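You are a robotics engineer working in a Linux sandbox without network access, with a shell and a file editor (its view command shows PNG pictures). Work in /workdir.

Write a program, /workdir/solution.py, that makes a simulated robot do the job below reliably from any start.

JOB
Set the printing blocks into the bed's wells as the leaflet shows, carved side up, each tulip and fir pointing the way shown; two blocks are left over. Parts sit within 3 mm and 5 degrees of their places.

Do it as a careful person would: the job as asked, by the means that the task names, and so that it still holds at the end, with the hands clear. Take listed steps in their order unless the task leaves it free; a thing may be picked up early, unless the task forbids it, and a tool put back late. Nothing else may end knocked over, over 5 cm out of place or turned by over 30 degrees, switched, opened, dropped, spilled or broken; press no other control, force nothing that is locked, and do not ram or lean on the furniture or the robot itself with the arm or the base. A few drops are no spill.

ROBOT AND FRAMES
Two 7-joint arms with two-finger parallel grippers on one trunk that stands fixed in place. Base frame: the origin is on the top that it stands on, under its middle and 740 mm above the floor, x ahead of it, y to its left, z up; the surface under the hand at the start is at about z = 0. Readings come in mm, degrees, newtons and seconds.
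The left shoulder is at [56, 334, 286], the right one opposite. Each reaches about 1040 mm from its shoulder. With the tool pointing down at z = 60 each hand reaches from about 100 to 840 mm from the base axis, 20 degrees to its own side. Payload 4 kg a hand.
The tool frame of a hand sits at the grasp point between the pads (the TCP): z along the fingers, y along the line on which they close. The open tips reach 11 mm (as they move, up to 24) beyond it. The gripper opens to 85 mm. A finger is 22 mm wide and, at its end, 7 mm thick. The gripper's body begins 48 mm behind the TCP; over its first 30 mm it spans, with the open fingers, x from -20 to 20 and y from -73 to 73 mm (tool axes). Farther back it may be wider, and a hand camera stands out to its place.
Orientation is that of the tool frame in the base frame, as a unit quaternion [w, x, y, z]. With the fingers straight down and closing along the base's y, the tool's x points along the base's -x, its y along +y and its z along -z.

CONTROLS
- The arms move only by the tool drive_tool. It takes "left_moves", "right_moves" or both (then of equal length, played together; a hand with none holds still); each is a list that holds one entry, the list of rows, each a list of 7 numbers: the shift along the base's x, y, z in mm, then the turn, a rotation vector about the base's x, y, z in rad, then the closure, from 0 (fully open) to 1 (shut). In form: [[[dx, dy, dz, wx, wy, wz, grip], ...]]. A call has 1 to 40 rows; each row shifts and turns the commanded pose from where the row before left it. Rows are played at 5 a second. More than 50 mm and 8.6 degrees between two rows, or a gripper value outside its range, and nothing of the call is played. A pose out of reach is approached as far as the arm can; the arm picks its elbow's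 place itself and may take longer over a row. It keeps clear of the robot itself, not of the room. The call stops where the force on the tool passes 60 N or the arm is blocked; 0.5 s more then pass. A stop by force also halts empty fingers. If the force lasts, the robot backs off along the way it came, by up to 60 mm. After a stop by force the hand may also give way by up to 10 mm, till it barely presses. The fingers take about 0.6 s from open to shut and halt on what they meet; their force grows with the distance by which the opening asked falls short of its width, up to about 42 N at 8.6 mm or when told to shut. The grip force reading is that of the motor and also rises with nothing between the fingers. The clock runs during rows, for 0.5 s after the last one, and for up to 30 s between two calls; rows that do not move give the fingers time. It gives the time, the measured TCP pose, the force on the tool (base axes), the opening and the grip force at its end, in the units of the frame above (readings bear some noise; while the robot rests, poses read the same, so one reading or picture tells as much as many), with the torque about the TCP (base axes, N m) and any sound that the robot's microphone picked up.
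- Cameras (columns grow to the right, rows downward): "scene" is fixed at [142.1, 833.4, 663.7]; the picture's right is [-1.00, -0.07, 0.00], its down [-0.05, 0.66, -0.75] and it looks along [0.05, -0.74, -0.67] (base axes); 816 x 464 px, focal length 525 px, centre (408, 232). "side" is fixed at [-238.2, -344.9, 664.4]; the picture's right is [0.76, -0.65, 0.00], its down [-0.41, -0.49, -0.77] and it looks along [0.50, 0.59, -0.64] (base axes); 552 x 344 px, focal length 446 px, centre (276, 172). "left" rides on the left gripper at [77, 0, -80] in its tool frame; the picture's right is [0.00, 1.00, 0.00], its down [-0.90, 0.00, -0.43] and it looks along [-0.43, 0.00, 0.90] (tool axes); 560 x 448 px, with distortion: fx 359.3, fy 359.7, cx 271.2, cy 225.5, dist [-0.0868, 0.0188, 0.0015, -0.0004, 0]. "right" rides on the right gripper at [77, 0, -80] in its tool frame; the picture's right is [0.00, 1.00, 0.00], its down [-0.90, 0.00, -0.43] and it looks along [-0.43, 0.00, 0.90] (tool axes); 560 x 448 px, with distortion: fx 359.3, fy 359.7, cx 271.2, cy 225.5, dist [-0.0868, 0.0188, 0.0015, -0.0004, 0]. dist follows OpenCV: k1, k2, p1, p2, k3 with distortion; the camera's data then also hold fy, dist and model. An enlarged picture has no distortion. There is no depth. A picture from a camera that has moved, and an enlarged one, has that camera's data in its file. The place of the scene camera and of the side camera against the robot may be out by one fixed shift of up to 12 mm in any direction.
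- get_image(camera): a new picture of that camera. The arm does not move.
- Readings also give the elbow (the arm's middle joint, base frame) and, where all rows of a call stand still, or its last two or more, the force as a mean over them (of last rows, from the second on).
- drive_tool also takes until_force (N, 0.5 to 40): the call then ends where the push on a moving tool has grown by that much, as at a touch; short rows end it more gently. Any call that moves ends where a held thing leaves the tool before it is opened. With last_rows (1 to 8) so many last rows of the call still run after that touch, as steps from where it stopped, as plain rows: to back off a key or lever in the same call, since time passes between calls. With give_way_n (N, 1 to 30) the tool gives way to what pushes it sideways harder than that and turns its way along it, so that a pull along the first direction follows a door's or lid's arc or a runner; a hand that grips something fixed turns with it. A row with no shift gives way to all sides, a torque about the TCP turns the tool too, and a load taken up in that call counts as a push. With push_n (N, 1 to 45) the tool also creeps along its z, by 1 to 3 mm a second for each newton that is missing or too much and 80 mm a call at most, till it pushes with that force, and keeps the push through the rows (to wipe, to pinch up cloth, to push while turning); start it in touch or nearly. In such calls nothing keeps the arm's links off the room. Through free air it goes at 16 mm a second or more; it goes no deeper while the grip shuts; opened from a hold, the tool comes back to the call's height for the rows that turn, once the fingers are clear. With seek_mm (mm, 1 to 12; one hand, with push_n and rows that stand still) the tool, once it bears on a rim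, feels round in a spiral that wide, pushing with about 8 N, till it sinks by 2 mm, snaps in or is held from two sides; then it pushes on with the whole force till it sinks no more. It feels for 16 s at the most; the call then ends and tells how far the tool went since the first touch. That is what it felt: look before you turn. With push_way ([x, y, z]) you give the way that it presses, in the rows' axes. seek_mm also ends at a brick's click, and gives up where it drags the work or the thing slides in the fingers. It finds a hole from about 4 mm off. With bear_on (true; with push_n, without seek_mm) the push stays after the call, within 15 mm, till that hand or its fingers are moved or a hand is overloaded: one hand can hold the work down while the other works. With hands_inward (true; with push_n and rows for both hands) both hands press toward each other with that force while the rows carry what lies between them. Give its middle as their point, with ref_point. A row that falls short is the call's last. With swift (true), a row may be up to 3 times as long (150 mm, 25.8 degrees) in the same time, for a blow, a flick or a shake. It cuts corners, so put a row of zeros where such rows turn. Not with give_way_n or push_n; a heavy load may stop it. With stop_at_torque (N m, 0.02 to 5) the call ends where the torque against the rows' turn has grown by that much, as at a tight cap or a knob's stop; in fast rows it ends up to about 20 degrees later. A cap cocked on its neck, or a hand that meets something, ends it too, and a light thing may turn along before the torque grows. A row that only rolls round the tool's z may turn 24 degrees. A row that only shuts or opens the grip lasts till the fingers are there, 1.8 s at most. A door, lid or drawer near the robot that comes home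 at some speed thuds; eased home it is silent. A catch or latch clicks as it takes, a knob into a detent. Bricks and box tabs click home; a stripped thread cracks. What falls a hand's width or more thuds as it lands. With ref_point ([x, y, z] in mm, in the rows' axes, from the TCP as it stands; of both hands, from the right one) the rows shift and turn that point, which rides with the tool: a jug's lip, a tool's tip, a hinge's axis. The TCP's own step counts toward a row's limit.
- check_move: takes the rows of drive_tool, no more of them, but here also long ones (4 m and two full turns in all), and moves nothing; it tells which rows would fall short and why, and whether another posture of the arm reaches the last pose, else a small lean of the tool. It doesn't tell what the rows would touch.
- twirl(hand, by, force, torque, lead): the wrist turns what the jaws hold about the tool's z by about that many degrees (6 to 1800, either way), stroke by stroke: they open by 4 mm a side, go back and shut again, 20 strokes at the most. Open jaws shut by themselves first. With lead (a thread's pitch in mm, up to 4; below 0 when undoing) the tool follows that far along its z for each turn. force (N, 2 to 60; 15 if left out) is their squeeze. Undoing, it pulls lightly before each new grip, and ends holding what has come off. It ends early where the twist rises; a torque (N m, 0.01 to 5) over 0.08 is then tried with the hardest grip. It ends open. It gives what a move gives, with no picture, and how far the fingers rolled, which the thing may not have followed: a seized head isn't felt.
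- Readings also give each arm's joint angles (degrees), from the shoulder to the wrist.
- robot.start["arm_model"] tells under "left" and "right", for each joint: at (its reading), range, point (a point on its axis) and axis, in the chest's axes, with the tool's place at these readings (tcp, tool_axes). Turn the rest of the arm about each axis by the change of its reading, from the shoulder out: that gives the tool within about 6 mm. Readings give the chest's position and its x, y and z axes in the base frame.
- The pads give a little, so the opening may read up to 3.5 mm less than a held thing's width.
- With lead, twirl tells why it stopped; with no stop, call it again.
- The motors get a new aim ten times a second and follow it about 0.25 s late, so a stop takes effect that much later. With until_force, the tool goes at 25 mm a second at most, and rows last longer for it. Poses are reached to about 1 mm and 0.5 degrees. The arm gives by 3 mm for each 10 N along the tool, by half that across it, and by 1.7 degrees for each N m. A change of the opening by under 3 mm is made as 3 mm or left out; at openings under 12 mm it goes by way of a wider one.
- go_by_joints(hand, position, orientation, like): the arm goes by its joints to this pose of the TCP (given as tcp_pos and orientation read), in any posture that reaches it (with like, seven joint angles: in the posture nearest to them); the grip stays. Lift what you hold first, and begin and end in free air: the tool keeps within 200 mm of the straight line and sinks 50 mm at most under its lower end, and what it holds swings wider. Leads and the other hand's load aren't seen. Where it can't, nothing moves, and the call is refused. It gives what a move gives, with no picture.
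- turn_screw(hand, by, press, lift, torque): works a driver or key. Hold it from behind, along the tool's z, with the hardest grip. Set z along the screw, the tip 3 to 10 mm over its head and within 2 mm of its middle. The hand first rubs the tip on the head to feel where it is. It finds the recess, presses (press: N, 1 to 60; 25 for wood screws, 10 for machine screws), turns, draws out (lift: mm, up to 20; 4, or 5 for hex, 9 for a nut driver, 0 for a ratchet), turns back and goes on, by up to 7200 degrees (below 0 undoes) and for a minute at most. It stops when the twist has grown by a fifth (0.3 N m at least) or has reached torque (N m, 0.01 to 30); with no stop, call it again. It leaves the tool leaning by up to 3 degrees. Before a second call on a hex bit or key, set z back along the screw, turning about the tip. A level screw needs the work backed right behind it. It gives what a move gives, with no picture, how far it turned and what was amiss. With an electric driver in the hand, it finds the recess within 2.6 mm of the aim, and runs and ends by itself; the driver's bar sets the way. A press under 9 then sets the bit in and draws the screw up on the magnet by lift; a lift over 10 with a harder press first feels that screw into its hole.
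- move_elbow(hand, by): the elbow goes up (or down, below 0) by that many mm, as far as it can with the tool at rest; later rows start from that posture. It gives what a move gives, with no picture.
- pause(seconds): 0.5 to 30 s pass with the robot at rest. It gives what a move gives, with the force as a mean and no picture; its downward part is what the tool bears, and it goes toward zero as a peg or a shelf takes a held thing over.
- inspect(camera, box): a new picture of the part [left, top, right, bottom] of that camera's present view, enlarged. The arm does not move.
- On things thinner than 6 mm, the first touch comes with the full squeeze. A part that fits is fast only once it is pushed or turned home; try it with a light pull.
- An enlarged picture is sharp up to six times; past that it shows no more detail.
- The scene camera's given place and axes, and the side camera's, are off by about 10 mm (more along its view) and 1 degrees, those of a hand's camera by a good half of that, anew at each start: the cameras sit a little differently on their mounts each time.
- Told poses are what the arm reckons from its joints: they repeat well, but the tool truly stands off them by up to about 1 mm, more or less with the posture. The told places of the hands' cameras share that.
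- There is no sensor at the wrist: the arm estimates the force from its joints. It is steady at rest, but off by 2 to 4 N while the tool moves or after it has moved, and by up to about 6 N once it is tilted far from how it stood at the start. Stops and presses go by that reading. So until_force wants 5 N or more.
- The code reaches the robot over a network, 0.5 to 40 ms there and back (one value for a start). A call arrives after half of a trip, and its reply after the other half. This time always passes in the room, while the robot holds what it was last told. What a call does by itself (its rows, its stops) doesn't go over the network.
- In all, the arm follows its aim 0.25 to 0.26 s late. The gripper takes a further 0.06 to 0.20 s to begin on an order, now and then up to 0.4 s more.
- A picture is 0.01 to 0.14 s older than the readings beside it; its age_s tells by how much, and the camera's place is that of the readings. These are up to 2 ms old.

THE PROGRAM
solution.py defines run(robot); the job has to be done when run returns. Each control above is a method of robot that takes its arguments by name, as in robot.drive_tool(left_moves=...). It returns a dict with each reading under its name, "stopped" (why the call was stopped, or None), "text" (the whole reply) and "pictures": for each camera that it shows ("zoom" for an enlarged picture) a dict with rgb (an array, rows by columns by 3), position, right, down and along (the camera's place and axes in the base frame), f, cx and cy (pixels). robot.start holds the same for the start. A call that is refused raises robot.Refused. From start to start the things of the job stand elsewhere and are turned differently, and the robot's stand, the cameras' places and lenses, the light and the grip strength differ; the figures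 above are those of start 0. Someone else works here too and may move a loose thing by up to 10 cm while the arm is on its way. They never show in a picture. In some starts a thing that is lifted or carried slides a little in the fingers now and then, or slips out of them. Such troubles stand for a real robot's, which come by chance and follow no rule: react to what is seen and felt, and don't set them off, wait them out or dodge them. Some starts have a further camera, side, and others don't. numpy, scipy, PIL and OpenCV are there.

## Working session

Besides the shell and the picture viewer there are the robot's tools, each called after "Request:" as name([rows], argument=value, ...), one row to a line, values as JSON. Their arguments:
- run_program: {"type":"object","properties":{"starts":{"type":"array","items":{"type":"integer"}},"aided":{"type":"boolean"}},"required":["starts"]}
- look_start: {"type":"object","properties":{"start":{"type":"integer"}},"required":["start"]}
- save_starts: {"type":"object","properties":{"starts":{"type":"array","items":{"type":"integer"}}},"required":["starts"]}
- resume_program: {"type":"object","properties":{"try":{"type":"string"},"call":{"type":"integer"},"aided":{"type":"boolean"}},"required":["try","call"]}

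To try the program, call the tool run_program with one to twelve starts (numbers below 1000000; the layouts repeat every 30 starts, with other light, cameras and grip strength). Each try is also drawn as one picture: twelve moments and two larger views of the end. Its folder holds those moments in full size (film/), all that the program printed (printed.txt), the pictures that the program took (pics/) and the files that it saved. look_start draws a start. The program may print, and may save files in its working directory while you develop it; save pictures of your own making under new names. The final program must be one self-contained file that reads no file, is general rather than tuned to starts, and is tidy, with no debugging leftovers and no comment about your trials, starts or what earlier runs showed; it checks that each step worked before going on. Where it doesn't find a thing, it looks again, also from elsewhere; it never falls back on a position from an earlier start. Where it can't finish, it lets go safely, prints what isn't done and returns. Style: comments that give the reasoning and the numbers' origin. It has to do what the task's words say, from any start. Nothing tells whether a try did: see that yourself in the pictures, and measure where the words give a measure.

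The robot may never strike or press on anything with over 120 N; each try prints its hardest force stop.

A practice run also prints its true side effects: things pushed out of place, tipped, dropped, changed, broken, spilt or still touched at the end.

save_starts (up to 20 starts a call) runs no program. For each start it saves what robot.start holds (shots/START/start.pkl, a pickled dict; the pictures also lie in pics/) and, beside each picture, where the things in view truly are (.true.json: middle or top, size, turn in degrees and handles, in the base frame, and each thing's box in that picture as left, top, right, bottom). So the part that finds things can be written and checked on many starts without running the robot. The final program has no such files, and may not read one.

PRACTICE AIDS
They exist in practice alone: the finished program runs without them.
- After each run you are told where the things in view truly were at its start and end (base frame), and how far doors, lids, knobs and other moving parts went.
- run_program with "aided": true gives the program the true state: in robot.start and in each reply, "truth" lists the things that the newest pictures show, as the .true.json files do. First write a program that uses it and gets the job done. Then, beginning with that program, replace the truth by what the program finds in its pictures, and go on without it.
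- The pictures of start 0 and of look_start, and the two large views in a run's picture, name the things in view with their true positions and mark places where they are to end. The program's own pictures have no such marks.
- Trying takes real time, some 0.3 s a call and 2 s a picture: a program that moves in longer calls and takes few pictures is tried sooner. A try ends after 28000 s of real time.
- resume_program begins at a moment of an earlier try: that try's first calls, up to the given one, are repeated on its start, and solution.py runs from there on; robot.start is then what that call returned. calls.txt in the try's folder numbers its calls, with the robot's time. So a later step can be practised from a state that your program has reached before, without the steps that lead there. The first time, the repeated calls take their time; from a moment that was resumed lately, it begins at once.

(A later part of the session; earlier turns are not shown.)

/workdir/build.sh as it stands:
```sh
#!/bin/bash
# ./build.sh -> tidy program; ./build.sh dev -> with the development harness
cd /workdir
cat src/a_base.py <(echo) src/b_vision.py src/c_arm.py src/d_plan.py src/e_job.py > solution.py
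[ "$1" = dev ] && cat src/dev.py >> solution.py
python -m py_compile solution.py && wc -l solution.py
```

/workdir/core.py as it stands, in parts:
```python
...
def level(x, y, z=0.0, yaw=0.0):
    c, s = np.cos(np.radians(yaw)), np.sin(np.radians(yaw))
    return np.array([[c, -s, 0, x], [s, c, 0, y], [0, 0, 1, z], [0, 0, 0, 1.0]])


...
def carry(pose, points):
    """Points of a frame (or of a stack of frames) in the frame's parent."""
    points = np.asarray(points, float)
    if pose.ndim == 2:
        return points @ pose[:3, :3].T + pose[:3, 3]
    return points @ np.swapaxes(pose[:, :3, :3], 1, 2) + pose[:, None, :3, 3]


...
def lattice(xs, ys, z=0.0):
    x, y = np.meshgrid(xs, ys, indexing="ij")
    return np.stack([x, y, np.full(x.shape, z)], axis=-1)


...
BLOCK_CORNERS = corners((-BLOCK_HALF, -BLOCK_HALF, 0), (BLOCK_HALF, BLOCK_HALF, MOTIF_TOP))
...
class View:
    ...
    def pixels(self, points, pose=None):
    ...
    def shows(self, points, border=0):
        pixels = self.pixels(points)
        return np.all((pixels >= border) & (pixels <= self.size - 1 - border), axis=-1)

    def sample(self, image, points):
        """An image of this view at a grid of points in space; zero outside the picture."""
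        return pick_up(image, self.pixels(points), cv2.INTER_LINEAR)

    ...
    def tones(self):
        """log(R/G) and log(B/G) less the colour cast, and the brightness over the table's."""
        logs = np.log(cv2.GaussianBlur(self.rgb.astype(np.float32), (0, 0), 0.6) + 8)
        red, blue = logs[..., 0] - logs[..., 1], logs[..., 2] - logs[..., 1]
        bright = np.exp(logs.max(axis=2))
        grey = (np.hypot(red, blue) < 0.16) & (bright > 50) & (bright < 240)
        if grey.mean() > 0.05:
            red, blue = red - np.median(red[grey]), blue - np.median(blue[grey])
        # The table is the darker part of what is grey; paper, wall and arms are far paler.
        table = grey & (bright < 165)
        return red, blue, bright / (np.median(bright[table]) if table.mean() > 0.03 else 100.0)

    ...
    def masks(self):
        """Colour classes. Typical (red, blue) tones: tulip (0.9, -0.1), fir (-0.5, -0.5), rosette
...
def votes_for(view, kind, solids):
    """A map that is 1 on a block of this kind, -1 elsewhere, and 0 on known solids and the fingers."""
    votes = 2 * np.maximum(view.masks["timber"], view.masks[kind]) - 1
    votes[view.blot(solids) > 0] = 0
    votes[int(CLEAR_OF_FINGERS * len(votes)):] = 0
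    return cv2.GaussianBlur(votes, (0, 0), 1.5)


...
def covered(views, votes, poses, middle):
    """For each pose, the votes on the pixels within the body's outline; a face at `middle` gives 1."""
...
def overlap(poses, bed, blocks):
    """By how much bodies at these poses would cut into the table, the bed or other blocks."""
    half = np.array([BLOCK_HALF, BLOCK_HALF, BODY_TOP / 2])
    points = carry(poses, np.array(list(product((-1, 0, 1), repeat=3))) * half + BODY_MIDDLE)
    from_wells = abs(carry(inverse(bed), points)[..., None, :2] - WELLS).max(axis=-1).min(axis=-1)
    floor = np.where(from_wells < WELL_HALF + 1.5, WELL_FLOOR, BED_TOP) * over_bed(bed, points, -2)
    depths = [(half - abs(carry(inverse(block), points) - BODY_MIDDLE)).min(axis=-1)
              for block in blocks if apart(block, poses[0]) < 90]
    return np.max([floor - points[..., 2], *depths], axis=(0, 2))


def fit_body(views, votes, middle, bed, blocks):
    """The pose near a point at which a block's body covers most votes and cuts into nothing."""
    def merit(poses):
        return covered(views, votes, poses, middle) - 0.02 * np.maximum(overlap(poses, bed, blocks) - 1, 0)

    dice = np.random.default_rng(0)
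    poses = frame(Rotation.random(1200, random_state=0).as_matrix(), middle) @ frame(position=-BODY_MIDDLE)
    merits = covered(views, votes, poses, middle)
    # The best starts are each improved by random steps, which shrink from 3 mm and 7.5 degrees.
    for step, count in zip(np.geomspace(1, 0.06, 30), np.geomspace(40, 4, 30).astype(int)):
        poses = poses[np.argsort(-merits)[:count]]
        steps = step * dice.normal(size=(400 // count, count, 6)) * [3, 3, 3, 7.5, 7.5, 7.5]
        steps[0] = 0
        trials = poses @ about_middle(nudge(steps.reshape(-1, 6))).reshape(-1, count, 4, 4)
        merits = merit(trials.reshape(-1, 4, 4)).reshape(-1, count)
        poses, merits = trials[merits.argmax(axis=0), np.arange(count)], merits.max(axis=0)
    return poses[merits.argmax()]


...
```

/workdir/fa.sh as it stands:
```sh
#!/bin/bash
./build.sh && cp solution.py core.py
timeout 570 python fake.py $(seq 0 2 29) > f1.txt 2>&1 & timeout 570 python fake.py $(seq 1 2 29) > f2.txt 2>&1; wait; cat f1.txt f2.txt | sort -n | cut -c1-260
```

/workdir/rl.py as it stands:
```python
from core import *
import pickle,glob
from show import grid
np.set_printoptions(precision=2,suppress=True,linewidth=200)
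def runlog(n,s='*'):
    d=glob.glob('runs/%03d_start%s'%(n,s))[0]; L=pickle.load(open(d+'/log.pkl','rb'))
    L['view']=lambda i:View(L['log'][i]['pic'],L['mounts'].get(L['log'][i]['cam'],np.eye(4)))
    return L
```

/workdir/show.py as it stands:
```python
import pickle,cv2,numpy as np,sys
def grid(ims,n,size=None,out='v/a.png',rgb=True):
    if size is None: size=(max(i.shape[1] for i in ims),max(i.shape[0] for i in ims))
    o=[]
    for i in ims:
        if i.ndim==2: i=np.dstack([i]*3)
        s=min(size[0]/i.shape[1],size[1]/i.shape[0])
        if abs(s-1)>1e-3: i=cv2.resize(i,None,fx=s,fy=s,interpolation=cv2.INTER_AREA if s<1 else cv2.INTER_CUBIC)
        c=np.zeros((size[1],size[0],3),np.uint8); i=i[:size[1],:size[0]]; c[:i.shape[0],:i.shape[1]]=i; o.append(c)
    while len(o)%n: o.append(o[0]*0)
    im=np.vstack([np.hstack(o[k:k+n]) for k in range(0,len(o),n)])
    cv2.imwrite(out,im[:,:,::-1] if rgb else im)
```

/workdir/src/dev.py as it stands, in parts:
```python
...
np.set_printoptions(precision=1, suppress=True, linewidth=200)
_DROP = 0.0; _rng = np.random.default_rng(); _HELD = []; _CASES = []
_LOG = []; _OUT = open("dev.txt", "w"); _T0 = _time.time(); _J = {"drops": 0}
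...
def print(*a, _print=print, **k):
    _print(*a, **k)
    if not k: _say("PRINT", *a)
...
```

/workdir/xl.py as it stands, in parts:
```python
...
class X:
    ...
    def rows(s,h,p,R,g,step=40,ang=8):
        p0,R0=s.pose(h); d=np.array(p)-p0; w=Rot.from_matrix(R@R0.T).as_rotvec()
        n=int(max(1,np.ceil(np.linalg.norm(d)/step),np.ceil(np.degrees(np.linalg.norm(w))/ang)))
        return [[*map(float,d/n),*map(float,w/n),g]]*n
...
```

```bash
cd /workdir && nproc && ./fa.sh
```

```text
2
1841 solution.py
0 OK  sim 237 cpu 30 calls 136 checks 41 noway 0 {'room': 15, 'arms': 89, 'swivel': 39} [] [] 0
1 OK  sim 227 cpu 24 calls 126 checks 41 noway 0 {'room': 50, 'arms': 34, 'swivel': 41} [] [] 0
2 OK  sim 237 cpu 25 calls 125 checks 38 noway 0 {'room': 16, 'arms': 23, 'swivel': 44} [] [] 0
3 OK  sim 230 cpu 20 calls 126 checks 41 noway 0 {'room': 6, 'arms': 59, 'swivel': 47} [] [] 0
4 OK  sim 257 cpu 24 calls 130 checks 40 noway 0 {'room': 5, 'arms': 43, 'swivel': 61} [] [] 0
5 OK  sim 248 cpu 27 calls 128 checks 38 noway 2 {'room': 5, 'arms': 25, 'swivel': 42} [] ['Trying another way, as the right arm found no way.', 'Trying another way, as the right arm found no way.'] 2
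6 OK  sim 271 cpu 30 calls 143 checks 45 noway 3 {'room': 3, 'arms': 71, 'swivel': 58} [] [] 0
7 OK  sim 243 cpu 27 calls 131 checks 44 noway 2 {'room': 7, 'arms': 25, 'swivel': 43} [] ['Trying another way, as the left arm found no way.', 'Trying another way, as the left arm found no way.'] 2
8 OK  sim 238 cpu 22 calls 128 checks 41 noway 0 {'room': 56, 'arms': 40, 'swivel': 45} [] [] 0
9 OK  sim 233 cpu 21 calls 128 checks 39 noway 0 {'room': 6, 'arms': 48, 'swivel': 41} [] [] 0
10 OK  sim 272 cpu 24 calls 135 checks 45 noway 0 {'room': 21, 'arms': 31, 'swivel': 54} [] [] 0
11 OK  sim 226 cpu 20 calls 126 checks 40 noway 0 {'room': 16, 'arms': 80, 'swivel': 45} [] [] 0
12 OK  sim 209 cpu 19 calls 123 checks 37 noway 0 {'room': 17, 'arms': 44, 'swivel': 42} [] [] 0
13 OK  sim 241 cpu 26 calls 126 checks 39 noway 0 {'room': 28, 'arms': 50, 'swivel': 39} [] [] 0
14 OK  sim 284 cpu 30 calls 141 checks 44 noway 0 {'room': 14, 'arms': 54, 'swivel': 48} [] [] 0
15 OK  sim 220 cpu 20 calls 124 checks 37 noway 0 {'room': 16, 'arms': 26, 'swivel': 47} [] [] 0
16 OK  sim 252 cpu 29 calls 135 checks 41 noway 0 {'room': 21, 'arms': 23, 'swivel': 50} [] [] 0
17 OK  sim 275 cpu 27 calls 140 checks 45 noway 0 {'room': 2, 'arms': 30, 'swivel': 35} [] [] 0
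18 OK  sim 222 cpu 20 calls 127 checks 39 noway 0 {'room': 13, 'arms': 34, 'swivel': 47} [] [] 0
19 OK  sim 262 cpu 27 calls 146 checks 44 noway 0 {'room': 20, 'arms': 34, 'swivel': 41} [] [] 0
20 OK  sim 239 cpu 28 calls 134 checks 41 noway 0 {'room': 5, 'arms': 32, 'swivel': 37} [] [] 0
21 OK  sim 242 cpu 22 calls 127 checks 42 noway 0 {'room': 22, 'arms': 49, 'swivel': 42} [] [] 0
22 OK  sim 242 cpu 23 calls 133 checks 41 noway 0 {'room': 0, 'arms': 35, 'swivel': 41} [] [] 0
23 OK  sim 275 cpu 30 calls 147 checks 46 noway 0 {'room': 14, 'arms': 50, 'swivel': 57} [] [] 0
24 OK  sim 241 cpu 29 calls 129 checks 43 noway 1 {'room': 2, 'arms': 50, 'swivel': 43} [] [] 0
25 OK  sim 259 cpu 24 calls 130 checks 40 noway 0 {'room': 2, 'arms': 29, 'swivel': 54} ['joints'] [] 0
26 OK  sim 218 cpu 24 calls 123 checks 37 noway 0 {'room': 14, 'arms': 41, 'swivel': 40} [] [] 0
27 OK  sim 255 cpu 24 calls 129 checks 41 noway 1 {'room': 28, 'arms': 41, 'swivel': 54} [] [] 0
28 OK  sim 251 cpu 26 calls 127 checks 41 noway 0 {'room': 15, 'arms': 28, 'swivel': 40} [] [] 0
29 OK  sim 211 cpu 26 calls 125 checks 39 noway 1 {'room': 14, 'arms': 32, 'swivel': 49} [] [] 0
```

```bash
cd /workdir && python - <<'E'
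def sub(s,a,b):
    assert a in s,a
    return s.replace(a,b)
p='src/b_vision.py'; s=open(p).read()
s=sub(s,'''    votes = 2 * np.maximum(view.masks["timber"], view.masks[kind]) - 1
''','''    wood = cv2.morphologyEx(np.maximum(view.masks["timber"], view.masks[kind]), cv2.MORPH_CLOSE, np.ones((3, 3)))
    votes = 2 * cv2.erode(wood, np.ones((3, 3))) - 1  # blur carries the wood's colour a pixel too far
''')
s=sub(s,'''    """The pose near a point at which a block's body covers most votes and cuts into nothing."""
    def merit(poses):
        return covered(views, votes, poses, middle) - 0.02 * np.maximum(overlap(poses, bed, blocks) - 1, 0)
''','''    """The pose near a point at which a block's body covers most votes, and rests on something."""
    def merit(poses):
        depth = overlap(poses, bed, blocks)
        return covered(views, votes, poses, middle) - np.maximum.reduce([0.02 * (depth - 1), -0.01 * (depth + 3), 0 * depth])
''')
s=sub(s,'''"""By how much bodies at these poses would cut into the table, the bed or other blocks."""''','''"""By how much bodies at these poses cut into the table, the bed or other blocks; under 0 they float."""''')
open(p,'w').write(s)
E
./build.sh && cp solution.py core.py && python t10.py 4 | sed 's/np.float64//g; s/np.float32//g' | cut -c1-150; ./build.sh dev && sed -i 's/^_DROP = 0.0/_DROP = 0.45/' solution.py && grep -c "^_DROP = 0.45" solution.py
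```

```text
1843 solution.py
3 ('t', (505.0, 333.0, 22.0), 139) [13, 15, 14, 17] peak [ 0. -5. -3.] 3.67 err [ 0.1  -1.36  0.49] tilt 140 agree 0.96 [(0.98), (0.99), (0.99), (0.81
3 ('t', (504.0, 333.0, 23.0), 133) [30, 35, 34, 32] peak [-5.  0.  3.] 3.87 err [-1.08 -0.67  0.93] tilt 138 agree 0.96 [(0.96), (0.91), (1.0), (0.98)
3 ('t', (486.0, 326.0, 42.0), 43) [40, 41, 186, 183] peak [  5.   5. -16.] 3.85 err [ 4.72  4.85 -5.29] tilt 38 agree 0.99 [(0.97), (1.0), (0.97), (1.
3 ('t', (504.0, 348.0, 19.0), 90) [40, 41, 42, 144] peak [-10. -15.   7.] 3.90 err [ -9.66 -13.12  15.2 ] tilt 127 agree 0.98 [(0.99), (1.0), (1.0), (
5 ('r', (375.0, 18.0, 29.0), 16) [20, 22, 21] peak [ 0. -5. -3.] 2.35 err [ 0.9   4.12 11.74] tilt 23 agree 0.79 [(0.71), (0.89), (0.78)] 3.5s
8 ('t', (513.0, -341.0, 19.0), 90) [54, 138, 123, 55] peak [ 0.  0. -7.] 3.57 err [-0.11 -0.98  0.64] tilt 87 agree 0.96 [(0.96), (0.99), (0.94), (0.9
8 ('r', (508.0, -433.0, 19.0), 90) [131, 138, 145, 133] peak [0. 5. 7.] 3.67 err [-0.11 -0.34 -0.11] tilt 89 agree 0.90 [(0.97), (0.79), (0.95), (0.9)
8 ('t', (512.0, -344.0, 19.0), 90) [143, 146, 147, 144] peak [-5. 10.  7.] 3.97 err [-5.74 10.9   9.97] tilt 170 agree 0.97 [(1.0), (0.97), (0.99), (0
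8 ('f', (498.0, -320.0, 39.0), 82) [143, 146, 147, 144] peak [  5. -10. -13.] 3.97 err [  6.46 -10.88  -9.56] tilt 170 agree 0.97 [(1.0), (0.96), (1.0
19 ('t', (535.0, -325.0, 13.0), 180) [12, 14, 51] peak [5. 0. 6.] 2.80 err [0.64 0.45 2.65] tilt 172 agree 0.91 [(0.98), (0.97), (0.76)] 3.9s
19 ('t', (384.0, -145.0, 36.0), 88) [17, 19, 21, 18] peak [ 10. -10.  -3.] 2.45 err [ 0.26  0.74 -0.27] tilt 93 agree 0.69 [(0.99), (0.98), (0.87), (-
19 ('t', (390.0, -146.0, 39.0), 90) [24, 25] peak [  0.   5. -13.] 1.71 err [-2.05 -3.27 -5.61] tilt 161 agree 0.96 [(0.98), (0.94)] 2.4s
19 ('t', (387.0, -135.0, 35.0), 89) [36, 37] peak [ 5.  0. -9.] 1.90 err [ 0.15 -0.49  0.79] tilt 87 agree 0.98 [(1.0), (0.97)] 1.6s
19 ('t', (384.0, -133.0, 31.0), 90) [38, 43, 42] peak [ -5.   5. -12.] 0.89 err [ 0.53 -0.99  1.45] tilt 90 agree 0.90 [(0.97), (0.17), (0.03)] 2.9s
19 ('t', (387.0, -130.0, 31.0), 90) [44, 56, 60, 48] peak [  5.   0. -19.] 0.73 err [ 0.19 -0.73  0.24] tilt 90 agree 0.31 [(0.38), (-0.02), (0.71), (
19 ('t', (506.0, -342.0, 19.0), 90) [179, 183, 180, 182] peak [35. 20.  7.] 3.97 err [35.43 19.69 -3.53] tilt 174 agree 0.98 [(0.97), (0.97), (0.98), 
19 ('t', (541.0, -322.0, 13.0), 180) [179, 183, 180, 182] peak [ 0.  0. 13.] 3.97 err [ 0.43 -0.31  2.47] tilt 174 agree 0.98 [(0.97), (0.97), (0.98),
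1946 solution.py
1
```

```bash
cd /workdir && sed -i 's/view.masks\[kind\]), cv2.MORPH_CLOSE, np.ones((3, 3)))/view.masks[kind]), cv2.MORPH_CLOSE, np.ones((7, 7)))/' src/b_vision.py && ./build.sh && cp solution.py core.py && python t10.py 4 | sed 's/np.float64//g; s/np.float32//g' | cut -c1-130 | sed -n '1,2p;5,7p;10,11p'; ./build.sh dev && sed -i 's/^_DROP = 0.0/_DROP = 0.45/' solution.py && grep -c "^_DROP = 0.45" solution.py
```

```text
1843 solution.py
3 ('t', (505.0, 333.0, 22.0), 139) [13, 15, 14, 17] peak [ 0. -5. -3.] 3.67 err [ 0.09 -1.26  0.42] tilt 140 agree 0.96 [(0.99), (
3 ('t', (504.0, 333.0, 23.0), 133) [30, 35, 34, 32] peak [-5.  0.  3.] 3.87 err [-1.09 -0.59  0.91] tilt 138 agree 0.97 [(0.96), (
5 ('r', (375.0, 18.0, 29.0), 16) [20, 22, 21] peak [ 0.  0. -3.] 2.99 err [ 0.89  4.05 11.79] tilt 25 agree 1.00 [(1.0), (1.0), (1
8 ('t', (513.0, -341.0, 19.0), 90) [54, 138, 123, 55] peak [ 0.  0. -7.] 3.59 err [-0.   -1.03  0.75] tilt 87 agree 0.97 [(0.97), 
8 ('r', (508.0, -433.0, 19.0), 90) [131, 138, 145, 133] peak [0. 0. 7.] 3.88 err [-0.03 -0.47 -0.03] tilt 88 agree 0.97 [(0.96), (
19 ('t', (535.0, -325.0, 13.0), 180) [12, 14, 51] peak [0. 0. 6.] 2.88 err [0.69 0.54 2.73] tilt 172 agree 0.91 [(0.98), (0.97), (
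19 ('t', (384.0, -145.0, 36.0), 88) [17, 19, 21, 18] peak [ 5. -5. -3.] 3.34 err [ 0.34  0.4  -0.37] tilt 92 agree 0.87 [(0.99), (
1946 solution.py
1
```

Request:
run_program(starts=[3,5,8,19], aided=true)

```text
start 3: the program ran to its end; ended at 5033 s after 3501 calls; force stops 0; side effects: repeat block13 tipped; repeat block12 was pushed out of place; repeat block13 was pushed out of place; picture: runs/012_start3/film.png
truly, at the start (base frame, mm): tulip block middle [12.0, 156.0, 13.0], turned 34.0 degrees; rosette block middle [328.0, 65.0, 13.0], turned -48.0 degrees; tulip block middle [618.0, 372.0, 13.0], turned -1.0 degrees; fir block middle [152.0, 280.0, 13.0], turned -138.0 degrees; fir block middle [247.0, -18.0, 13.0], turned 77.0 degrees; rosette block middle [263.0, 122.0, 13.0], turned -44.0 degrees; rosette block middle [290.0, 417.0, 13.0], turned 35.0 degrees; tulip block middle [143.0, 86.0, 13.0], turned 56.0 degrees; tulip block middle [499.0, 521.0, 13.0], turned 24.0 degrees; fir block middle [178.0, 168.0, 13.0], turned -42.0 degrees; rosette block middle [701.0, 180.0, 13.0], turned 179.0 degrees; fir block middle [392.0, 531.0, 13.0], turned 67.0 degrees; leaflet middle [505.0, -2.0, 133.0], turned -134.0 degrees; lozenge block middle [514.0, 377.0, 13.0], turned 50.0 degrees; lozenge block middle [565.0, 428.0, 13.0], turned 46.0 degrees
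truly, at the end (base frame, mm): tulip block middle [343.0, 254.0, 25.0], turned -45.0 degrees; rosette block middle [462.0, 293.0, 25.0], turned -45.0 degrees; tulip block middle [502.0, 254.0, 25.0], turned -135.0 degrees; fir block middle [363.0, 155.0, 25.0], turned 45.0 degrees; fir block middle [402.0, 274.0, 25.0], turned 135.0 degrees; rosette block middle [363.0, 313.0, 25.0], turned -45.0 degrees; rosette block middle [323.0, 194.0, 25.0], turned -135.0 degrees; tulip block middle [383.0, 215.0, 25.0], turned 135.0 degrees; tulip block middle [423.0, 333.0, 25.0], turned 45.0 degrees; fir block middle [283.0, 234.0, 25.0], turned -135.0 degrees; rosette block middle [422.0, 175.0, 25.0], turned -135.0 degrees; fir block middle [442.0, 235.0, 25.0], turned -45.0 degrees; lozenge block middle [539.0, 423.0, 19.0], turned 29.0 degrees; leaflet middle [506.0, -5.0, 133.0], turned -133.0 degrees
ait: no rosette block was found.
The fir for well 12 has to wait: no fir block was found.
Looking for the rosette block, as it was not seen in its place.
Looking for the rosette block, as it is not seen carved side up.
Looking for the rosette block, as it was not seen in its place.
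Looking for the rosette block, as the fingers missed it.
Looking for the rosette block, as it was not seen in its place.
Looking for the fir block, as it slipped out of the fingers.
Looking for the rosette block, as it was not seen in its place.
Looking for the rosette block, as it is not seen carved side up.
Looking for the rosette block, as it is not seen carved side up.
Looking for the rosette block, as it is not seen carved side up.
Looking for the rosette block, as it is not seen carved side up.
Looking for the rosette block, as it is not seen carved side up.
Looking for the rosette block, as it is not seen carved side up.
Looking for the rosette block, as it is not seen carved side up.
Looking for the rosette block, as it was not seen in its place.
Looking for the rosette block, as it is not seen carved side up.
Looking for the rosette block, as it is not seen carved side up.
The rosette for well 6 has to wait: it has not worked in many attempts.
Looking for the rosette block, as it was not seen in its place.
Looking for the rosette block, as it is not seen carved side up.
Looking for the rosette block, as it was not seen in its place.
Looking for the rosette block, as it is not seen carved side up.
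Looking for the rosette block, as it is not seen carved side up.
Looking for the rosette block, as it was not seen in its place.
Looking for the rosette block, as it is not seen carved side up.
Looking for the rosette block, as it slipped out of the fingers.
Looking for the rosette block, as it is not seen carved side up.
Looking for the rosette block, as it is not seen carved side up.
Looking for the rosette block, as it is not seen carved side up.
Looking for the rosette block, as it is not seen carved side up.
Looking for the rosette block, as it is not seen carved side up.
Looking for the rosette block, as it is not seen carved side up.
Looking for the rosette block, as it is not seen carved side up.
Looking for the rosette block, as it is not seen carved side up.
Looking for the rosette block, as it is not seen carved side up.
Looking for the rosette block, as it was not seen in its place.
All twelve blocks sit in their wells.
sim 5033 s, real 7785 s, calls 3477, pics 917

start 5: the program ran to its end; ended at 1117 s after 829 calls; force stops 0; side effects: none; picture: runs/012_start5/film.png
truly, at the start (base frame, mm): tulip block middle [295.0, -262.0, 13.0], turned -106.0 degrees; rosette block middle [390.0, -130.0, 13.0], turned -6.0 degrees; tulip block middle [390.0, 225.0, 13.0], turned -71.0 degrees; fir block middle [136.0, -173.0, 13.0], turned -84.0 degrees; fir block middle [421.0, -207.0, 13.0], turned 77.0 degrees; rosette block middle [312.0, -130.0, 13.0], turned -8.0 degrees; rosette block middle [153.0, 246.0, 13.0], turned 48.0 degrees; tulip block middle [359.0, -211.0, 13.0], turned 91.0 degrees; tulip block middle [171.0, 402.0, 13.0], turned -82.0 degrees; fir block middle [204.0, -163.0, 13.0], turned 4.0 degrees;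 rosette block middle [367.0, 352.0, 13.0], turned 45.0 degrees; fir block middle [147.0, 172.0, 13.0], turned 111.0 degrees; leaflet middle [575.0, 118.0, 133.0], turned -89.0 degrees; sample ledger middle [660.0, -508.0, 30.0], turned -94.0 degrees; sample ledger middle [660.0, -515.0, 10.0], turned -94.0 degrees
truly, at the end (base frame, mm): tulip block middle [319.0, 22.0, 25.0], turned 180.0 degrees; rosette block middle [235.0, 78.0, 25.0], turned 0.0 degrees; tulip block middle [375.0, 134.0, 25.0], turned -90.0 degrees; fir block middle [235.0, -34.0, 25.0], turned -90.0 degrees; fir block middle [347.0, -34.0, 25.0], turned 90.0 degrees; rosette block middle [319.0, 134.0, 25.0], turned -90.0 degrees; rosette block middle [-68.0, 275.0, 13.0], turned 80.0 degrees; tulip block middle [263.0, 134.0, 25.0], turned 90.0 degrees; tulip block middle [263.0, 22.0, 25.0], turned 0.0 degrees; fir block middle [347.0, 78.0, 25.0], turned 0.0 degrees; rosette block middle [375.0, 22.0, 25.0], turned 90.0 degrees; fir block middle [291.0, 78.0, 25.0], turned 180.0 degrees; lozenge block middle [297.0, 230.0, 13.0], turned 95.0 degrees; leaflet middle [575.0, 119.0, 133.0], turned -89.0 degrees; lozenge block middle [297.0, 302.0, 13.0], turned 91.0 degrees
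Looking for the rosette block, as it slipped out of the fingers.
Looking for the rosette block, as it slipped out of the fingers.
Looking for the tulip block, as it slipped out of the fingers.
Looking for the fir block, as it slipped out of the fingers.
Looking for the rosette block, as it slipped out of the fingers.
Looking for the rosette block, as it slipped out of the fingers.
Trying another way, as the right arm found no way.
Trying another way, as the right arm found no way.
Trying another way, as the right arm found no way.
Trying another way, as the right arm found no way.
Trying another way, as the right arm found no way.
Trying another way, as the right arm found no way.
Trying another way, as the right arm found no way.
Looking for the rosette block, as it slipped out of the fingers.
Looking for the rosette block, as it slipped out of the fingers.
Trying another way, as the right arm found no way.
Looking for the rosette block, as it slipped out of the fingers.
The rosette for well 11 has to wait: no rosette block was found.
The rosette for well 11 has to wait: no rosette block was found.
The rosette for well 11 has to wait: no rosette block was found.
Not done: wells [11] (counted down the columns from the left).
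sim 1117 s, real 1754 s, calls 811, pics 224

start 8: the program ran to its end; ended at 546 s after 394 calls; force stops 0; side effects: none; picture: runs/012_start8/film.png
truly, at the start (base frame, mm): tulip block middle [587.0, -544.0, 13.0], turned -97.0 degrees; rosette block middle [571.0, -300.0, 13.0], turned 66.0 degrees; tulip block middle [328.0, -32.0, 13.0], turned -18.0 degrees; fir block middle [476.0, -529.0, 13.0], turned -44.0 degrees; fir block middle [656.0, -393.0, 13.0], turned 115.0 degrees; rosette block middle [511.0, -373.0, 13.0], turned 15.0 degrees; rosette block middle [181.0, -309.0, 13.0], turned 114.0 degrees; tulip block middle [532.0, -456.0, 13.0], turned -79.0 degrees; tulip block middle [31.0, -150.0, 13.0], turned 126.0 degrees; fir block middle [407.0, -490.0, 13.0], turned 64.0 degrees; rosette block middle [265.0, 86.0, 13.0], turned 119.0 degrees; fir block middle [203.0, -173.0, 13.0], turned -173.0 degrees; lozenge block middle [259.0, -122.0, 13.0], turned 140.0 degrees; lozenge block middle [209.0, -71.0, 13.0], turned 136.0 degrees; leaflet middle [672.0, -118.0, 133.0], turned -49.0 degrees
truly, at the end (base frame, mm): tulip block middle [382.0, -294.0, 25.0], turned 45.0 degrees; rosette block middle [343.0, -175.0, 25.0], turned 45.0 degrees; tulip block middle [383.0, -136.0, 25.0], turned -45.0 degrees; fir block middle [363.0, -234.0, 25.0], turned -135.0 degrees; fir block middle [482.0, -274.0, 25.0], turned 135.0 degrees; rosette block middle [323.0, -274.0, 25.0], turned -135.0 degrees; rosette block middle [442.0, -313.0, 25.0], turned -135.0 degrees; tulip block middle [422.0, -254.0, 25.0], turned -135.0 degrees; tulip block middle [303.0, -214.0, 25.0], turned 135.0 degrees; fir block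 middle [403.0, -353.0, 25.0], turned -45.0 degrees; rosette block middle [462.0, -214.0, 25.0], turned 135.0 degrees; fir block middle [402.0, -194.0, 25.0], turned 45.0 degrees; lozenge block middle [259.0, -122.0, 13.0], turned 140.0 degrees; lozenge block middle [209.0, -71.0, 13.0], turned 136.0 degrees; leaflet middle [672.0, -118.0, 133.0], turned -49.0 degrees; linen cop middle [304.0, 403.0, 75.0], turned 85.0 degrees
Looking for the tulip block, as it slipped out of the fingers.
Looking for the tulip block, as it slipped out of the fingers.
Looking for the tulip block, as it slipped out of the fingers.
Looking for the tulip block, as it slipped out of the fingers.
Looking for the rosette block, as it slipped out of the fingers.
Looking for the tulip block, as it slipped out of the fingers.
All twelve blocks sit in their wells.
sim 546 s, real 912 s, calls 382, pics 78

start 19: the program ran to its end; ended at 1073 s after 776 calls; force stops 0; side effects: none; picture: runs/012_start19/film.png
truly, at the start (base frame, mm): tulip block middle [558.0, -621.0, 13.0], turned 119.0 degrees; rosette block middle [631.0, -279.0, 13.0], turned 34.0 degrees; tulip block middle [380.0, -18.0, 13.0], turned 37.0 degrees; fir block middle [556.0, -518.0, 13.0], turned 157.0 degrees; fir block middle [702.0, -373.0, 13.0], turned 123.0 degrees; rosette block middle [509.0, -388.0, 13.0], turned 30.0 degrees; rosette block middle [201.0, -381.0, 13.0], turned 65.0 degrees; tulip block middle [473.0, -480.0, 13.0], turned -81.0 degrees; tulip block middle [91.0, -48.0, 13.0], turned -129.0 degrees; fir block middle [324.0, -421.0, 13.0], turned 9.0 degrees; rosette block middle [190.0, 7.0, 13.0], turned -14.0 degrees; fir block middle [72.0, -223.0, 13.0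], turned 104.0 degrees; leaflet middle [634.0, -66.0, 133.0], turned -46.0 degrees; lozenge block middle [260.0, -122.0, 13.0], turned 140.0 degrees
truly, at the end (base frame, mm): tulip block middle [422.0, -253.0, 25.0], turned -135.0 degrees; rosette block middle [462.0, -214.0, 25.0], turned 135.0 degrees; tulip block middle [303.0, -214.0, 25.0], turned 135.0 degrees; fir block middle [482.0, -274.0, 25.0], turned 135.0 degrees; fir block middle [362.0, -234.0, 25.0], turned -135.0 degrees; rosette block middle [323.0, -274.0, 25.0], turned 45.0 degrees; rosette block middle [442.0, -313.0, 25.0], turned 135.0 degrees; tulip block middle [383.0, -136.0, 25.0], turned -45.0 degrees; tulip block middle [383.0, -294.0, 25.0], turned 45.0 degrees; fir block middle [402.0, -195.0, 25.0], turned 44.0 degrees; rosette block middle [343.0, -175.0, 25.0], turned -45.0 degrees; fir block middle [403.0, -353.0, 25.0], turned -45.0 degrees; lozenge block middle [260.0, -122.0, 13.0], turned 140.0 degrees; lozenge block middle [209.0, -71.0, 13.0], turned 136.0 degrees; leaflet middle [634.0, -66.0, 133.0], turned -46.0 degrees
Looking for the tulip block, as it slipped out of the fingers.
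Looking for the tulip block, as it slipped out of the fingers.
Looking for the tulip block, as it slipped out of the fingers.
Trying another way, as the left arm found no way.
Looking for the tulip block, as it slipped out of the fingers.
Looking for the tulip block, as it slipped out of the fingers.
Looking for the tulip block, as it slipped out of the fingers.
Looking for the fir block, as it slipped out of the fingers.
Looking for the rosette block, as it slipped out of the fingers.
Looking for the rosette block, as it slipped out of the fingers.
Looking for the rosette block, as it slipped out of the fingers.
Looking for the rosette block, as it slipped out of the fingers.
Looking for the rosette block, as it is not seen carved side up.
Looking for the rosette block, as it slipped out of the fingers.
Looking for the rosette block, as it slipped out of the fingers.
Looking for the tulip block, as it slipped out of the fingers.
Looking for the tulip block, as it slipped out of the fingers.
Looking for the tulip block, as it slipped out of the fingers.
Looking for the fir block, as it slipped out of the fingers.
Looking for the fir block, as it slipped out of the fingers.
Trying another way, as the left arm found no way.
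Looking for the fir block, as it is not seen carved side up.
All twelve blocks sit in their wells.
sim 1073 s, real 1729 s, calls 744, pics 155
```

```bash
cd /workdir && ./build.sh dev >/dev/null; grep -E "LOCATE|with_motif|agreement|plan_for well [0-9]+ [a-z]|PRINT" runs/012_start3/dev.txt | cut -c1-190 | awk '$1<760' | tail -n +8 | head -75
```

```text
 111.6 LOCATED ['t(438.5 352.6 20.0 y126.8 t0.0)', 't(564.8 426.7 22.7 y46.3 t177.7)'] TRUTH [([439.0, 353.0, 33.0], 0)]
 111.6 plan_for well 2 tulip cost 4 left from (438.5 352.6 20.0 y126.8 t0.0) to (421.2 332.8 12.0 y134.9 t0.0) st [   3.  379.   53. -147.   -0.   -0.] open 56
 130.2 plan_for well 3 tulip cost 150 left from (564.8 426.7 22.7 y46.3 t177.7) to (564.3 339.9 22.4 y30.0 t98.0) st [ -4. 655.  29. -40.  39.   0.] open 56
 135.2 agreement 0.97
 150.3 PRINT Looking for the tulip block, as it is not seen carved side up.
 151.8 LOCATE tulip [536.7 387.4   0. ]
 165.9 agreement 0.95
 165.9 with_motif centre [513.6 376.    9.3] tilt 179
 165.9 LOCATED ['t(513.5 375.9 22.3 y139.5 t179.3)'] TRUTH []
 165.9 plan_for well 3 tulip cost 143 left from (513.5 375.9 22.3 y139.5 t179.3) to (594.3 380.1 22.4 y150.0 t98.0) st [ 18. 610.  29.  31.  36.  -0.] open 56
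 172.6 agreement 1.00
 187.9 PRINT Looking for the tulip block, as it is not seen carved side up.
 189.2 LOCATE tulip [566.  331.8   0. ]
 207.2 agreement 0.67
 216.0 agreement 0.72
 216.0 with_motif centre [569.6 331.3  18.7] tilt 94
 216.0 LOCATED ['t(563.1 342.5 19.7 y119.8 t94.3)'] TRUTH []
 216.0 plan_for well 3 tulip cost 64 left from (563.1 342.5 19.7 y119.8 t94.3) to (627.4 274.4 8.5 y-60.0 t26.5) st [-10. 578.  34. -50.  23.   0.] open 56
 223.6 agreement 0.31
 223.6 PRINT Looking for the tulip block, as it was not seen in its place.
 224.8 LOCATE tulip [582.7 307.9   0. ]
 238.2 agreement 0.83
 238.2 with_motif centre [569.6 331.   18.8] tilt 95
 238.2 LOCATED ['t(563.1 342.2 19.9 y-58.1 t94.8)'] TRUTH []
 238.2 plan_for well 3 tulip cost 62 left from (563.1 342.2 19.9 y-58.1 t94.8) to (626.3 276.3 12.1 y120.0 t39.5) st [ -5. 541.  35. -55.  10.  -0.] open 56
 244.6 agreement 1.00
 259.4 PRINT Looking for the tulip block, as it is not seen carved side up.
 260.8 LOCATE tulip [599.4 324.1   0. ]
 272.8 agreement 0.99
 272.8 with_motif centre [625.8 278.8  12.7] tilt 175
 272.8 LOCATED ['t(625.7 277.7 25.6 y-60.2 t175.2)'] TRUTH []
 272.8 plan_for well 3 tulip cost 148 left from (625.7 277.7 25.6 y-60.2 t175.2) to (545.7 410.0 19.7 y-60.0 t91.5) st [ 15. 470.  32. 102.  39.  -3.] open 56
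 280.5 agreement 1.00
 296.1 PRINT Looking for the tulip block, as it is not seen carved side up.
 297.5 LOCATE tulip [572.9 362.1   0. ]
 311.3 agreement 0.47
 315.9 agreement 0.52
 322.4 agreement 0.60
 334.4 agreement 0.65
 345.1 agreement 0.68
 345.1 LOCATED [] TRUTH []
 345.1 plan_for well 3 fir cost 20 left from (391.3 530.7 -0.0 y156.8 t0.0) to (440.9 233.8 12.0 y44.9 t0.0) st [ 31. 387.  33.  36.   0.  -0.] open 56
 363.2 PRINT Looking for the fir block, as it slipped out of the fingers.
 364.3 LOCATE fir [446.9 376.7   0. ]
 377.6 agreement 0.98
 377.6 with_motif centre [541.9 416.3  18.3] tilt 89
 377.6 LOCATED ['f(453.0 430.7 0.0 y161.8 t0.0)', 'f(536.0 427.9 18.0 y-152.8 t88.7)'] TRUTH [([453.0, 431.0, 13.0], 0)]
 377.6 plan_for well 3 fir cost 51 left from (536.0 427.9 18.0 y-152.8 t88.7) to (599.3 361.2 2.3 y-150.0 t7.0) st [ -9. 580.  31. -54.  37.   0.] open 56
 385.4 agreement 0.99
 399.4 PRINT Looking for the fir block, as it is not seen carved side up.
 400.8 LOCATE fir [570.1 411.4   0. ]
 412.0 agreement 0.54
 422.0 agreement 0.57
 428.4 agreement 0.63
 435.3 agreement 0.69
 450.9 agreement 0.62
 450.9 LOCATED ['f(452.7 430.2 0.0 y162.1 t0.0)'] TRUTH [([453.0, 431.0, 13.0], 0)]
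 450.9 plan_for well 3 fir cost 14 right from (176.2 168.2 -0.0 y47.9 t0.0) to (441.8 233.8 12.0 y45.0 t0.0) st [ 77. 512.  33. -29.   0.   0.] open 56
 469.7 PRINT Looking for the fir block, as it slipped out of the fingers.
 470.8 LOCATE fir [324.  221.3   0. ]
 481.4 LOCATED ['f(152.0 279.4 -0.0 y-48.1 t0.0)'] TRUTH [([152.0, 280.0, 13.0], 0), ([201.0, 215.0, 19.0], 90)]
 481.4 plan_for well 3 fir cost 35 left from (452.7 430.2 0.0 y162.1 t0.0) to (440.9 233.8 12.0 y44.9 t0.0) st [ 14. 405.  33. -32.   0.   0.] open 56
 504.8 plan_for well 4 fir cost 15 left from (246.4 -20.2 0.0 y167.4 t0.0) to (401.4 273.5 12.0 y-135.1 t0.0) st [-62. 397.  33. -41.   0.  -0.] open 56
 521.2 PRINT Looking for the fir block, as it slipped out of the fingers.
 522.3 LOCATE fir [397.6 232.8   0. ]
 545.7 agreement 0.73
 545.7 with_motif centre [572.4 354.5  18.8] tilt 89
 545.7 LOCATED [] TRUTH [([453.0, 166.0, 36.0], 170), ([201.0, 215.0, 19.0], 90)]
 545.7 plan_for well 4 fir cost 58 left from (581.5 363.8 18.5 y135.4 t88.7) to (514.8 422.7 9.1 y120.0 t28.5) st [-13. 418.  33.  57. -30.   2.] open 56
 551.7 agreement 0.97
 567.1 PRINT Looking for the fir block, as it is not seen carved side up.
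 568.4 LOCATE fir [551.2 442.7   0. ]
 579.8 agreement 0.34
 583.7 agreement 0.66
 590.2 agreement 0.71
```

```bash
cd /workdir && cat > t11.py <<'E'
from rl import *
import glob,json
ims=[];rows=[]
def probe(tag,v,pose):
    top=lattice(np.arange(-17.0,18),np.arange(-17.0,18))
    m=(abs(top[...,0])+abs(top[...,1]))
    pts=carry(pose,top+[0,0,26]); pw=carry(pose,top+[0,0,23])
    red,blue,br=v.tones; G=v.rgb[...,1].astype(np.float32)
    f=lambda a,p,k:np.median(v.sample(a.astype(np.float32),p)[k])
    a=m<12; b=m>24
    rows.append((tag,f(G,pts,a),f(red,pts,a),f(blue,pts,a),f(br,pts,a),f(G,pw,b),f(red,pw,b),f(blue,pw,b),v.sample(v.masks['lozenge'],pts)[a].mean(),v.sample(v.masks['lozenge'],pw)[b].mean()))
    p=v.pixels(pose[:3,3]+[0,0,20]).astype(int); ims.append(cv2.copyMakeBorder(v.rgb,50,50,50,50,cv2.BORDER_CONSTANT)[p[1]:p[1]+100,p[0]:p[0]+100])
B={'a':[(297,230,95),(297,302,91)],'b':[(514,377,50),(565,428,46)],'c':[(259,-122,140),(209,-71,136)]}
for n,s in ((11,3),(11,5),(11,8),(11,19),(10,1),(10,7),(10,10),(10,28),(10,12),(10,2),(10,16),(10,27)):
    L=runlog(n,s); bed=L['beds']['left']
    for i in range(8):
        v=L['view'](i)
        for k in (0,1):
            pose=bed@level(-8,180+72*k,0,0)
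            if v.shows(carry(pose,BLOCK_CORNERS)).all() and v.pixels(pose[:3,3])[1]<290: probe((s,i),v,pose); break
import collections
by=collections.defaultdict(list)
for r in rows: by[r[0][0]].append(r)
print('start: G red blue bright | woodG red blue | hit false')
for s,rs in by.items():
    rs.sort(key=lambda r:r[1])
    for r in (rs[0],rs[-1]): print(r[0],np.array(r[1:]))
grid(ims[:60],12,(100,100))
E
python t11.py
```

```text
start: G red blue bright | woodG red blue | hit false
(3, 2) [227.     0.05  -0.24   1.75 233.59   0.02  -0.06   0.     0.  ]
(3, 7) [239.55   0.05  -0.22   1.83 247.58   0.02  -0.04   0.     0.  ]
(5, 0) [186.83   0.14  -1.05   2.74 182.5    0.15  -0.31   0.91   0.  ]
(5, 1) [205.54   0.09  -0.8    2.18 201.42   0.09  -0.24   0.8    0.  ]
(8, 0) [220.59   0.1   -0.67   2.25 221.02   0.08  -0.17   0.84   0.  ]
(8, 4) [253.66   0.04  -0.63   2.21 254.69   0.03  -0.17   0.63   0.  ]
(19, 0) [198.53   0.11  -0.86   2.64 195.96   0.11  -0.27   0.86   0.  ]
(19, 5) [234.53   0.08  -0.58   1.87 237.52   0.07  -0.14   0.12   0.  ]
(1, 7) [198.13   0.09  -0.61   1.94 203.55   0.08  -0.15   0.52   0.  ]
(1, 3) [218.08   0.08  -0.61   2.26 220.85   0.07  -0.15   0.46   0.  ]
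(7, 5) [245.     0.04  -0.46   1.92 248.88   0.03  -0.11   0.01   0.  ]
(7, 0) [252.    -0.    -0.68   2.33 254.29  -0.01  -0.2    0.83   0.  ]
(10, 0) [197.27   0.09  -0.79   2.33 199.79   0.09  -0.24   0.87   0.  ]
(10, 5) [241.24   0.03  -0.51   1.84 247.19   0.01  -0.12   0.01   0.  ]
(28, 4) [190.78   0.13  -0.98   2.84 186.62   0.14  -0.31   0.86   0.  ]
(28, 0) [248.48   0.01  -0.67   2.19 252.58  -0.02  -0.17   0.84   0.  ]
(12, 7) [243.51   0.06  -0.57   2.1  245.03   0.05  -0.14   0.07   0.  ]
(12, 3) [253.09   0.06  -0.4    2.02 254.44   0.05  -0.01   0.04   0.  ]
(2, 0) [182.36   0.12  -0.96   2.35 178.35   0.12  -0.29   0.92   0.  ]
(2, 1) [229.25   0.07  -0.53   1.88 230.41   0.05  -0.14   0.08   0.  ]
(16, 4) [196.29   0.14  -0.89   2.02 205.48   0.13  -0.25   0.76   0.  ]
(16, 1) [250.62   0.03  -0.78   1.94 253.63   0.01  -0.2    0.77   0.  ]
(27, 1) [209.36   0.11  -0.78   1.89 221.58   0.1   -0.2    0.8    0.  ]
(27, 7) [233.26   0.1   -0.72   2.07 245.87   0.07  -0.18   0.72   0.  ]
```

View /workdir/v/a.png

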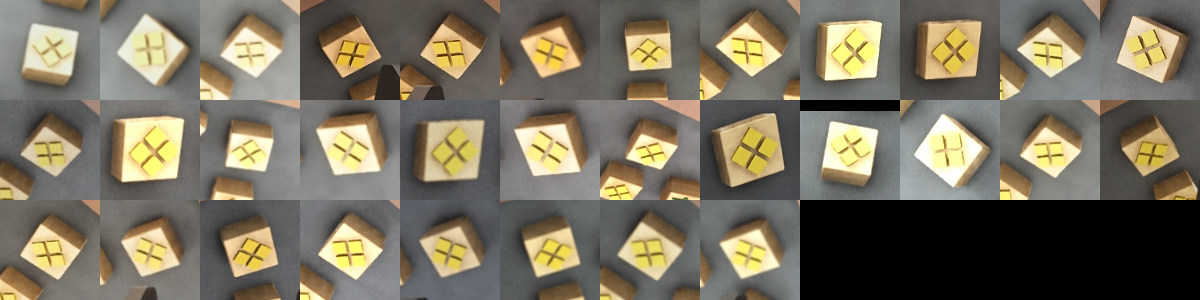

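```bash
cd /workdir && awk '$1>=469 && $1<=482' runs/012_start3/dev.txt | grep -E "vote|pic|notice" | cut -c1-150; echo; grep -E "LOCATE|with_motif|plan_for well [0-9]+ [a-z]|PRINT" runs/012_start5/dev.txt | cut -c1-190 | awk '$1>400' | head -50
```

```text
 472.2   #315 pic74 right
 472.2 notice r(289.2 417.0 -0.0 y35.3 t0.0) | known 7 hints [('t', 10, 164), ('f', 212, 227)]
 472.2 strongest_vote 1 views [204.  216.3  26. ] 0.80
 474.6   #318 pic75 right
 474.6 notice f(151.6 279.7 0.0 y-47.9 t0.0) | known 7 hints [('t', 10, 164), ('f', 212, 227), ('f', 210, 227)]
 474.6 strongest_vote 2 views [214.  221.3  40. ] 0.83
 479.5   #321 pic76 right
 479.5 notice t(11.7 155.6 0.0 y124.2 t0.0) f(151.9 280.1 -0.0 y-47.9 t0.0) | known 8 hints [('f', 212, 227), ('f', 210, 227)]
 479.5 strongest_vote 3 views [209.  211.3  12. ] 0.29
 481.4   #324 pic77 right
 481.4 notice t(142.3 85.4 -0.0 y146.6 t0.0) f(152.0 279.4 -0.0 y-48.1 t0.0) r(263.0 121.9 0.0 y45.7 t0.0) | known 8 hints [('f', 212, 227), ('f', 210
 481.4 strongest_vote 4 views [209.  206.3  19. ] 0.81

 402.5 plan_for well 8 tulip cost 47 right from (210.4 330.9 0.0 y29.9 t0.0) to (263.2 21.6 12.0 y90.0 t0.0) st [  77.  678.   33. -137.    0.    0.] open 56
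 436.9 plan_for well 9 fir cost 11 right from (421.4 -206.5 0.0 y166.8 t0.0) to (347.2 -34.3 12.0 y-180.0 t0.0) st [ 19. 382.  33. -32.  -0.   0.] open 56
 454.0 plan_for well 10 rosette cost 15 right from (152.0 246.3 0.0 y-42.0 t0.0) to (291.2 -34.4 12.0 y0.0 t0.0) st [ 81. 584.  33. -33.  -0.  -0.] open 56
 468.7 PRINT Looking for the rosette block, as it slipped out of the fingers.
 469.8 LOCATE rosette [247.1 118.2   0. ]
 475.4 LOCATED ['r(189.3 211.0 -0.0 y-51.6 t0.0)'] TRUTH [([189.0, 211.0, 13.0], 0)]
 475.4 plan_for well 10 rosette cost 11 right from (189.3 211.0 -0.0 y-51.6 t0.0) to (291.2 -34.4 12.0 y-90.0 t0.0) st [ 77. 556.  33.  52.  -0.   0.] open 56
 489.8 PRINT Looking for the rosette block, as it slipped out of the fingers.
 490.9 LOCATE rosette [251.5 113.2   0. ]
 506.8 with_motif centre [162.6 281.3  20.5] tilt 92
 506.8 LOCATED ['r(150.2 277.3 21.0 y107.7 t92.4)'] TRUTH [([163.0, 281.0, 19.0], 90)]
 506.8 plan_for well 10 rosette cost 68 right from (150.2 277.3 21.0 y107.7 t92.4) to (143.4 180.0 10.9 y90.0 t35.0) st [ 69. 686.  35. 130. -27.  -3.] open 56
 526.7 PRINT Trying another way, as the right arm found no way.
 533.8 PRINT Looking for the rosette block, as it slipped out of the fingers.
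 534.9 LOCATE rosette [189.  191.1   0. ]
 547.6 LOCATED [] TRUTH []
 704.3 PRINT The rosette for well 11 has to wait: no rosette block was found.
 704.3 plan_for well 11 fir cost 26 left from (135.6 -172.7 0.0 y6.7 t0.0) to (235.0 -33.7 12.0 y0.0 t0.0) st [-81. 508.  33.  -2.  -0.  -0.] open 56
 727.4 LOCATE rosette [189.  191.1   0. ]
 758.9 LOCATED [] TRUTH []
 758.9 LOCATE rosette [251.5 113.2   0. ]
 778.2 LOCATED [] TRUTH []
 778.2 LOCATE rosette [247.1 118.2   0. ]
 791.4 LOCATED [] TRUTH []
 791.4 LOCATE rosette [411.9 187.4   0. ]
 817.8 LOCATED [] TRUTH []
 817.8 LOCATE rosette [243.5  67.    0. ]
 841.2 LOCATED [] TRUTH []
 841.2 LOCATE rosette [339.4  12.5   0. ]
 854.1 LOCATED [] TRUTH []
 854.1 LOCATE rosette [335.3 -16.9   0. ]
 867.0 LOCATED [] TRUTH []
 878.5 PRINT The rosette for well 11 has to wait: no rosette block was found.
 882.5 LOCATE rosette [189.  191.1   0. ]
 905.2 LOCATED [] TRUTH []
 905.2 LOCATE rosette [251.5 113.2   0. ]
 918.4 LOCATED [] TRUTH []
 918.4 LOCATE rosette [247.1 118.2   0. ]
 933.4 LOCATED [] TRUTH []
 933.4 LOCATE rosette [411.9 187.4   0. ]
 953.0 LOCATED [] TRUTH []
 953.0 LOCATE rosette [243.5  67.    0. ]
 972.4 LOCATED [] TRUTH []
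 972.4 LOCATE rosette [339.4  12.5   0. ]
 985.9 LOCATED [] TRUTH []
 985.9 LOCATE rosette [335.3 -16.9   0. ]
 999.2 LOCATED [] TRUTH []
 999.2 PRINT The rosette for well 11 has to wait: no rosette block was found.
1002.0 LOCATE rosette [189.  191.1   0. ]
1015.9 LOCATED [] TRUTH []
```

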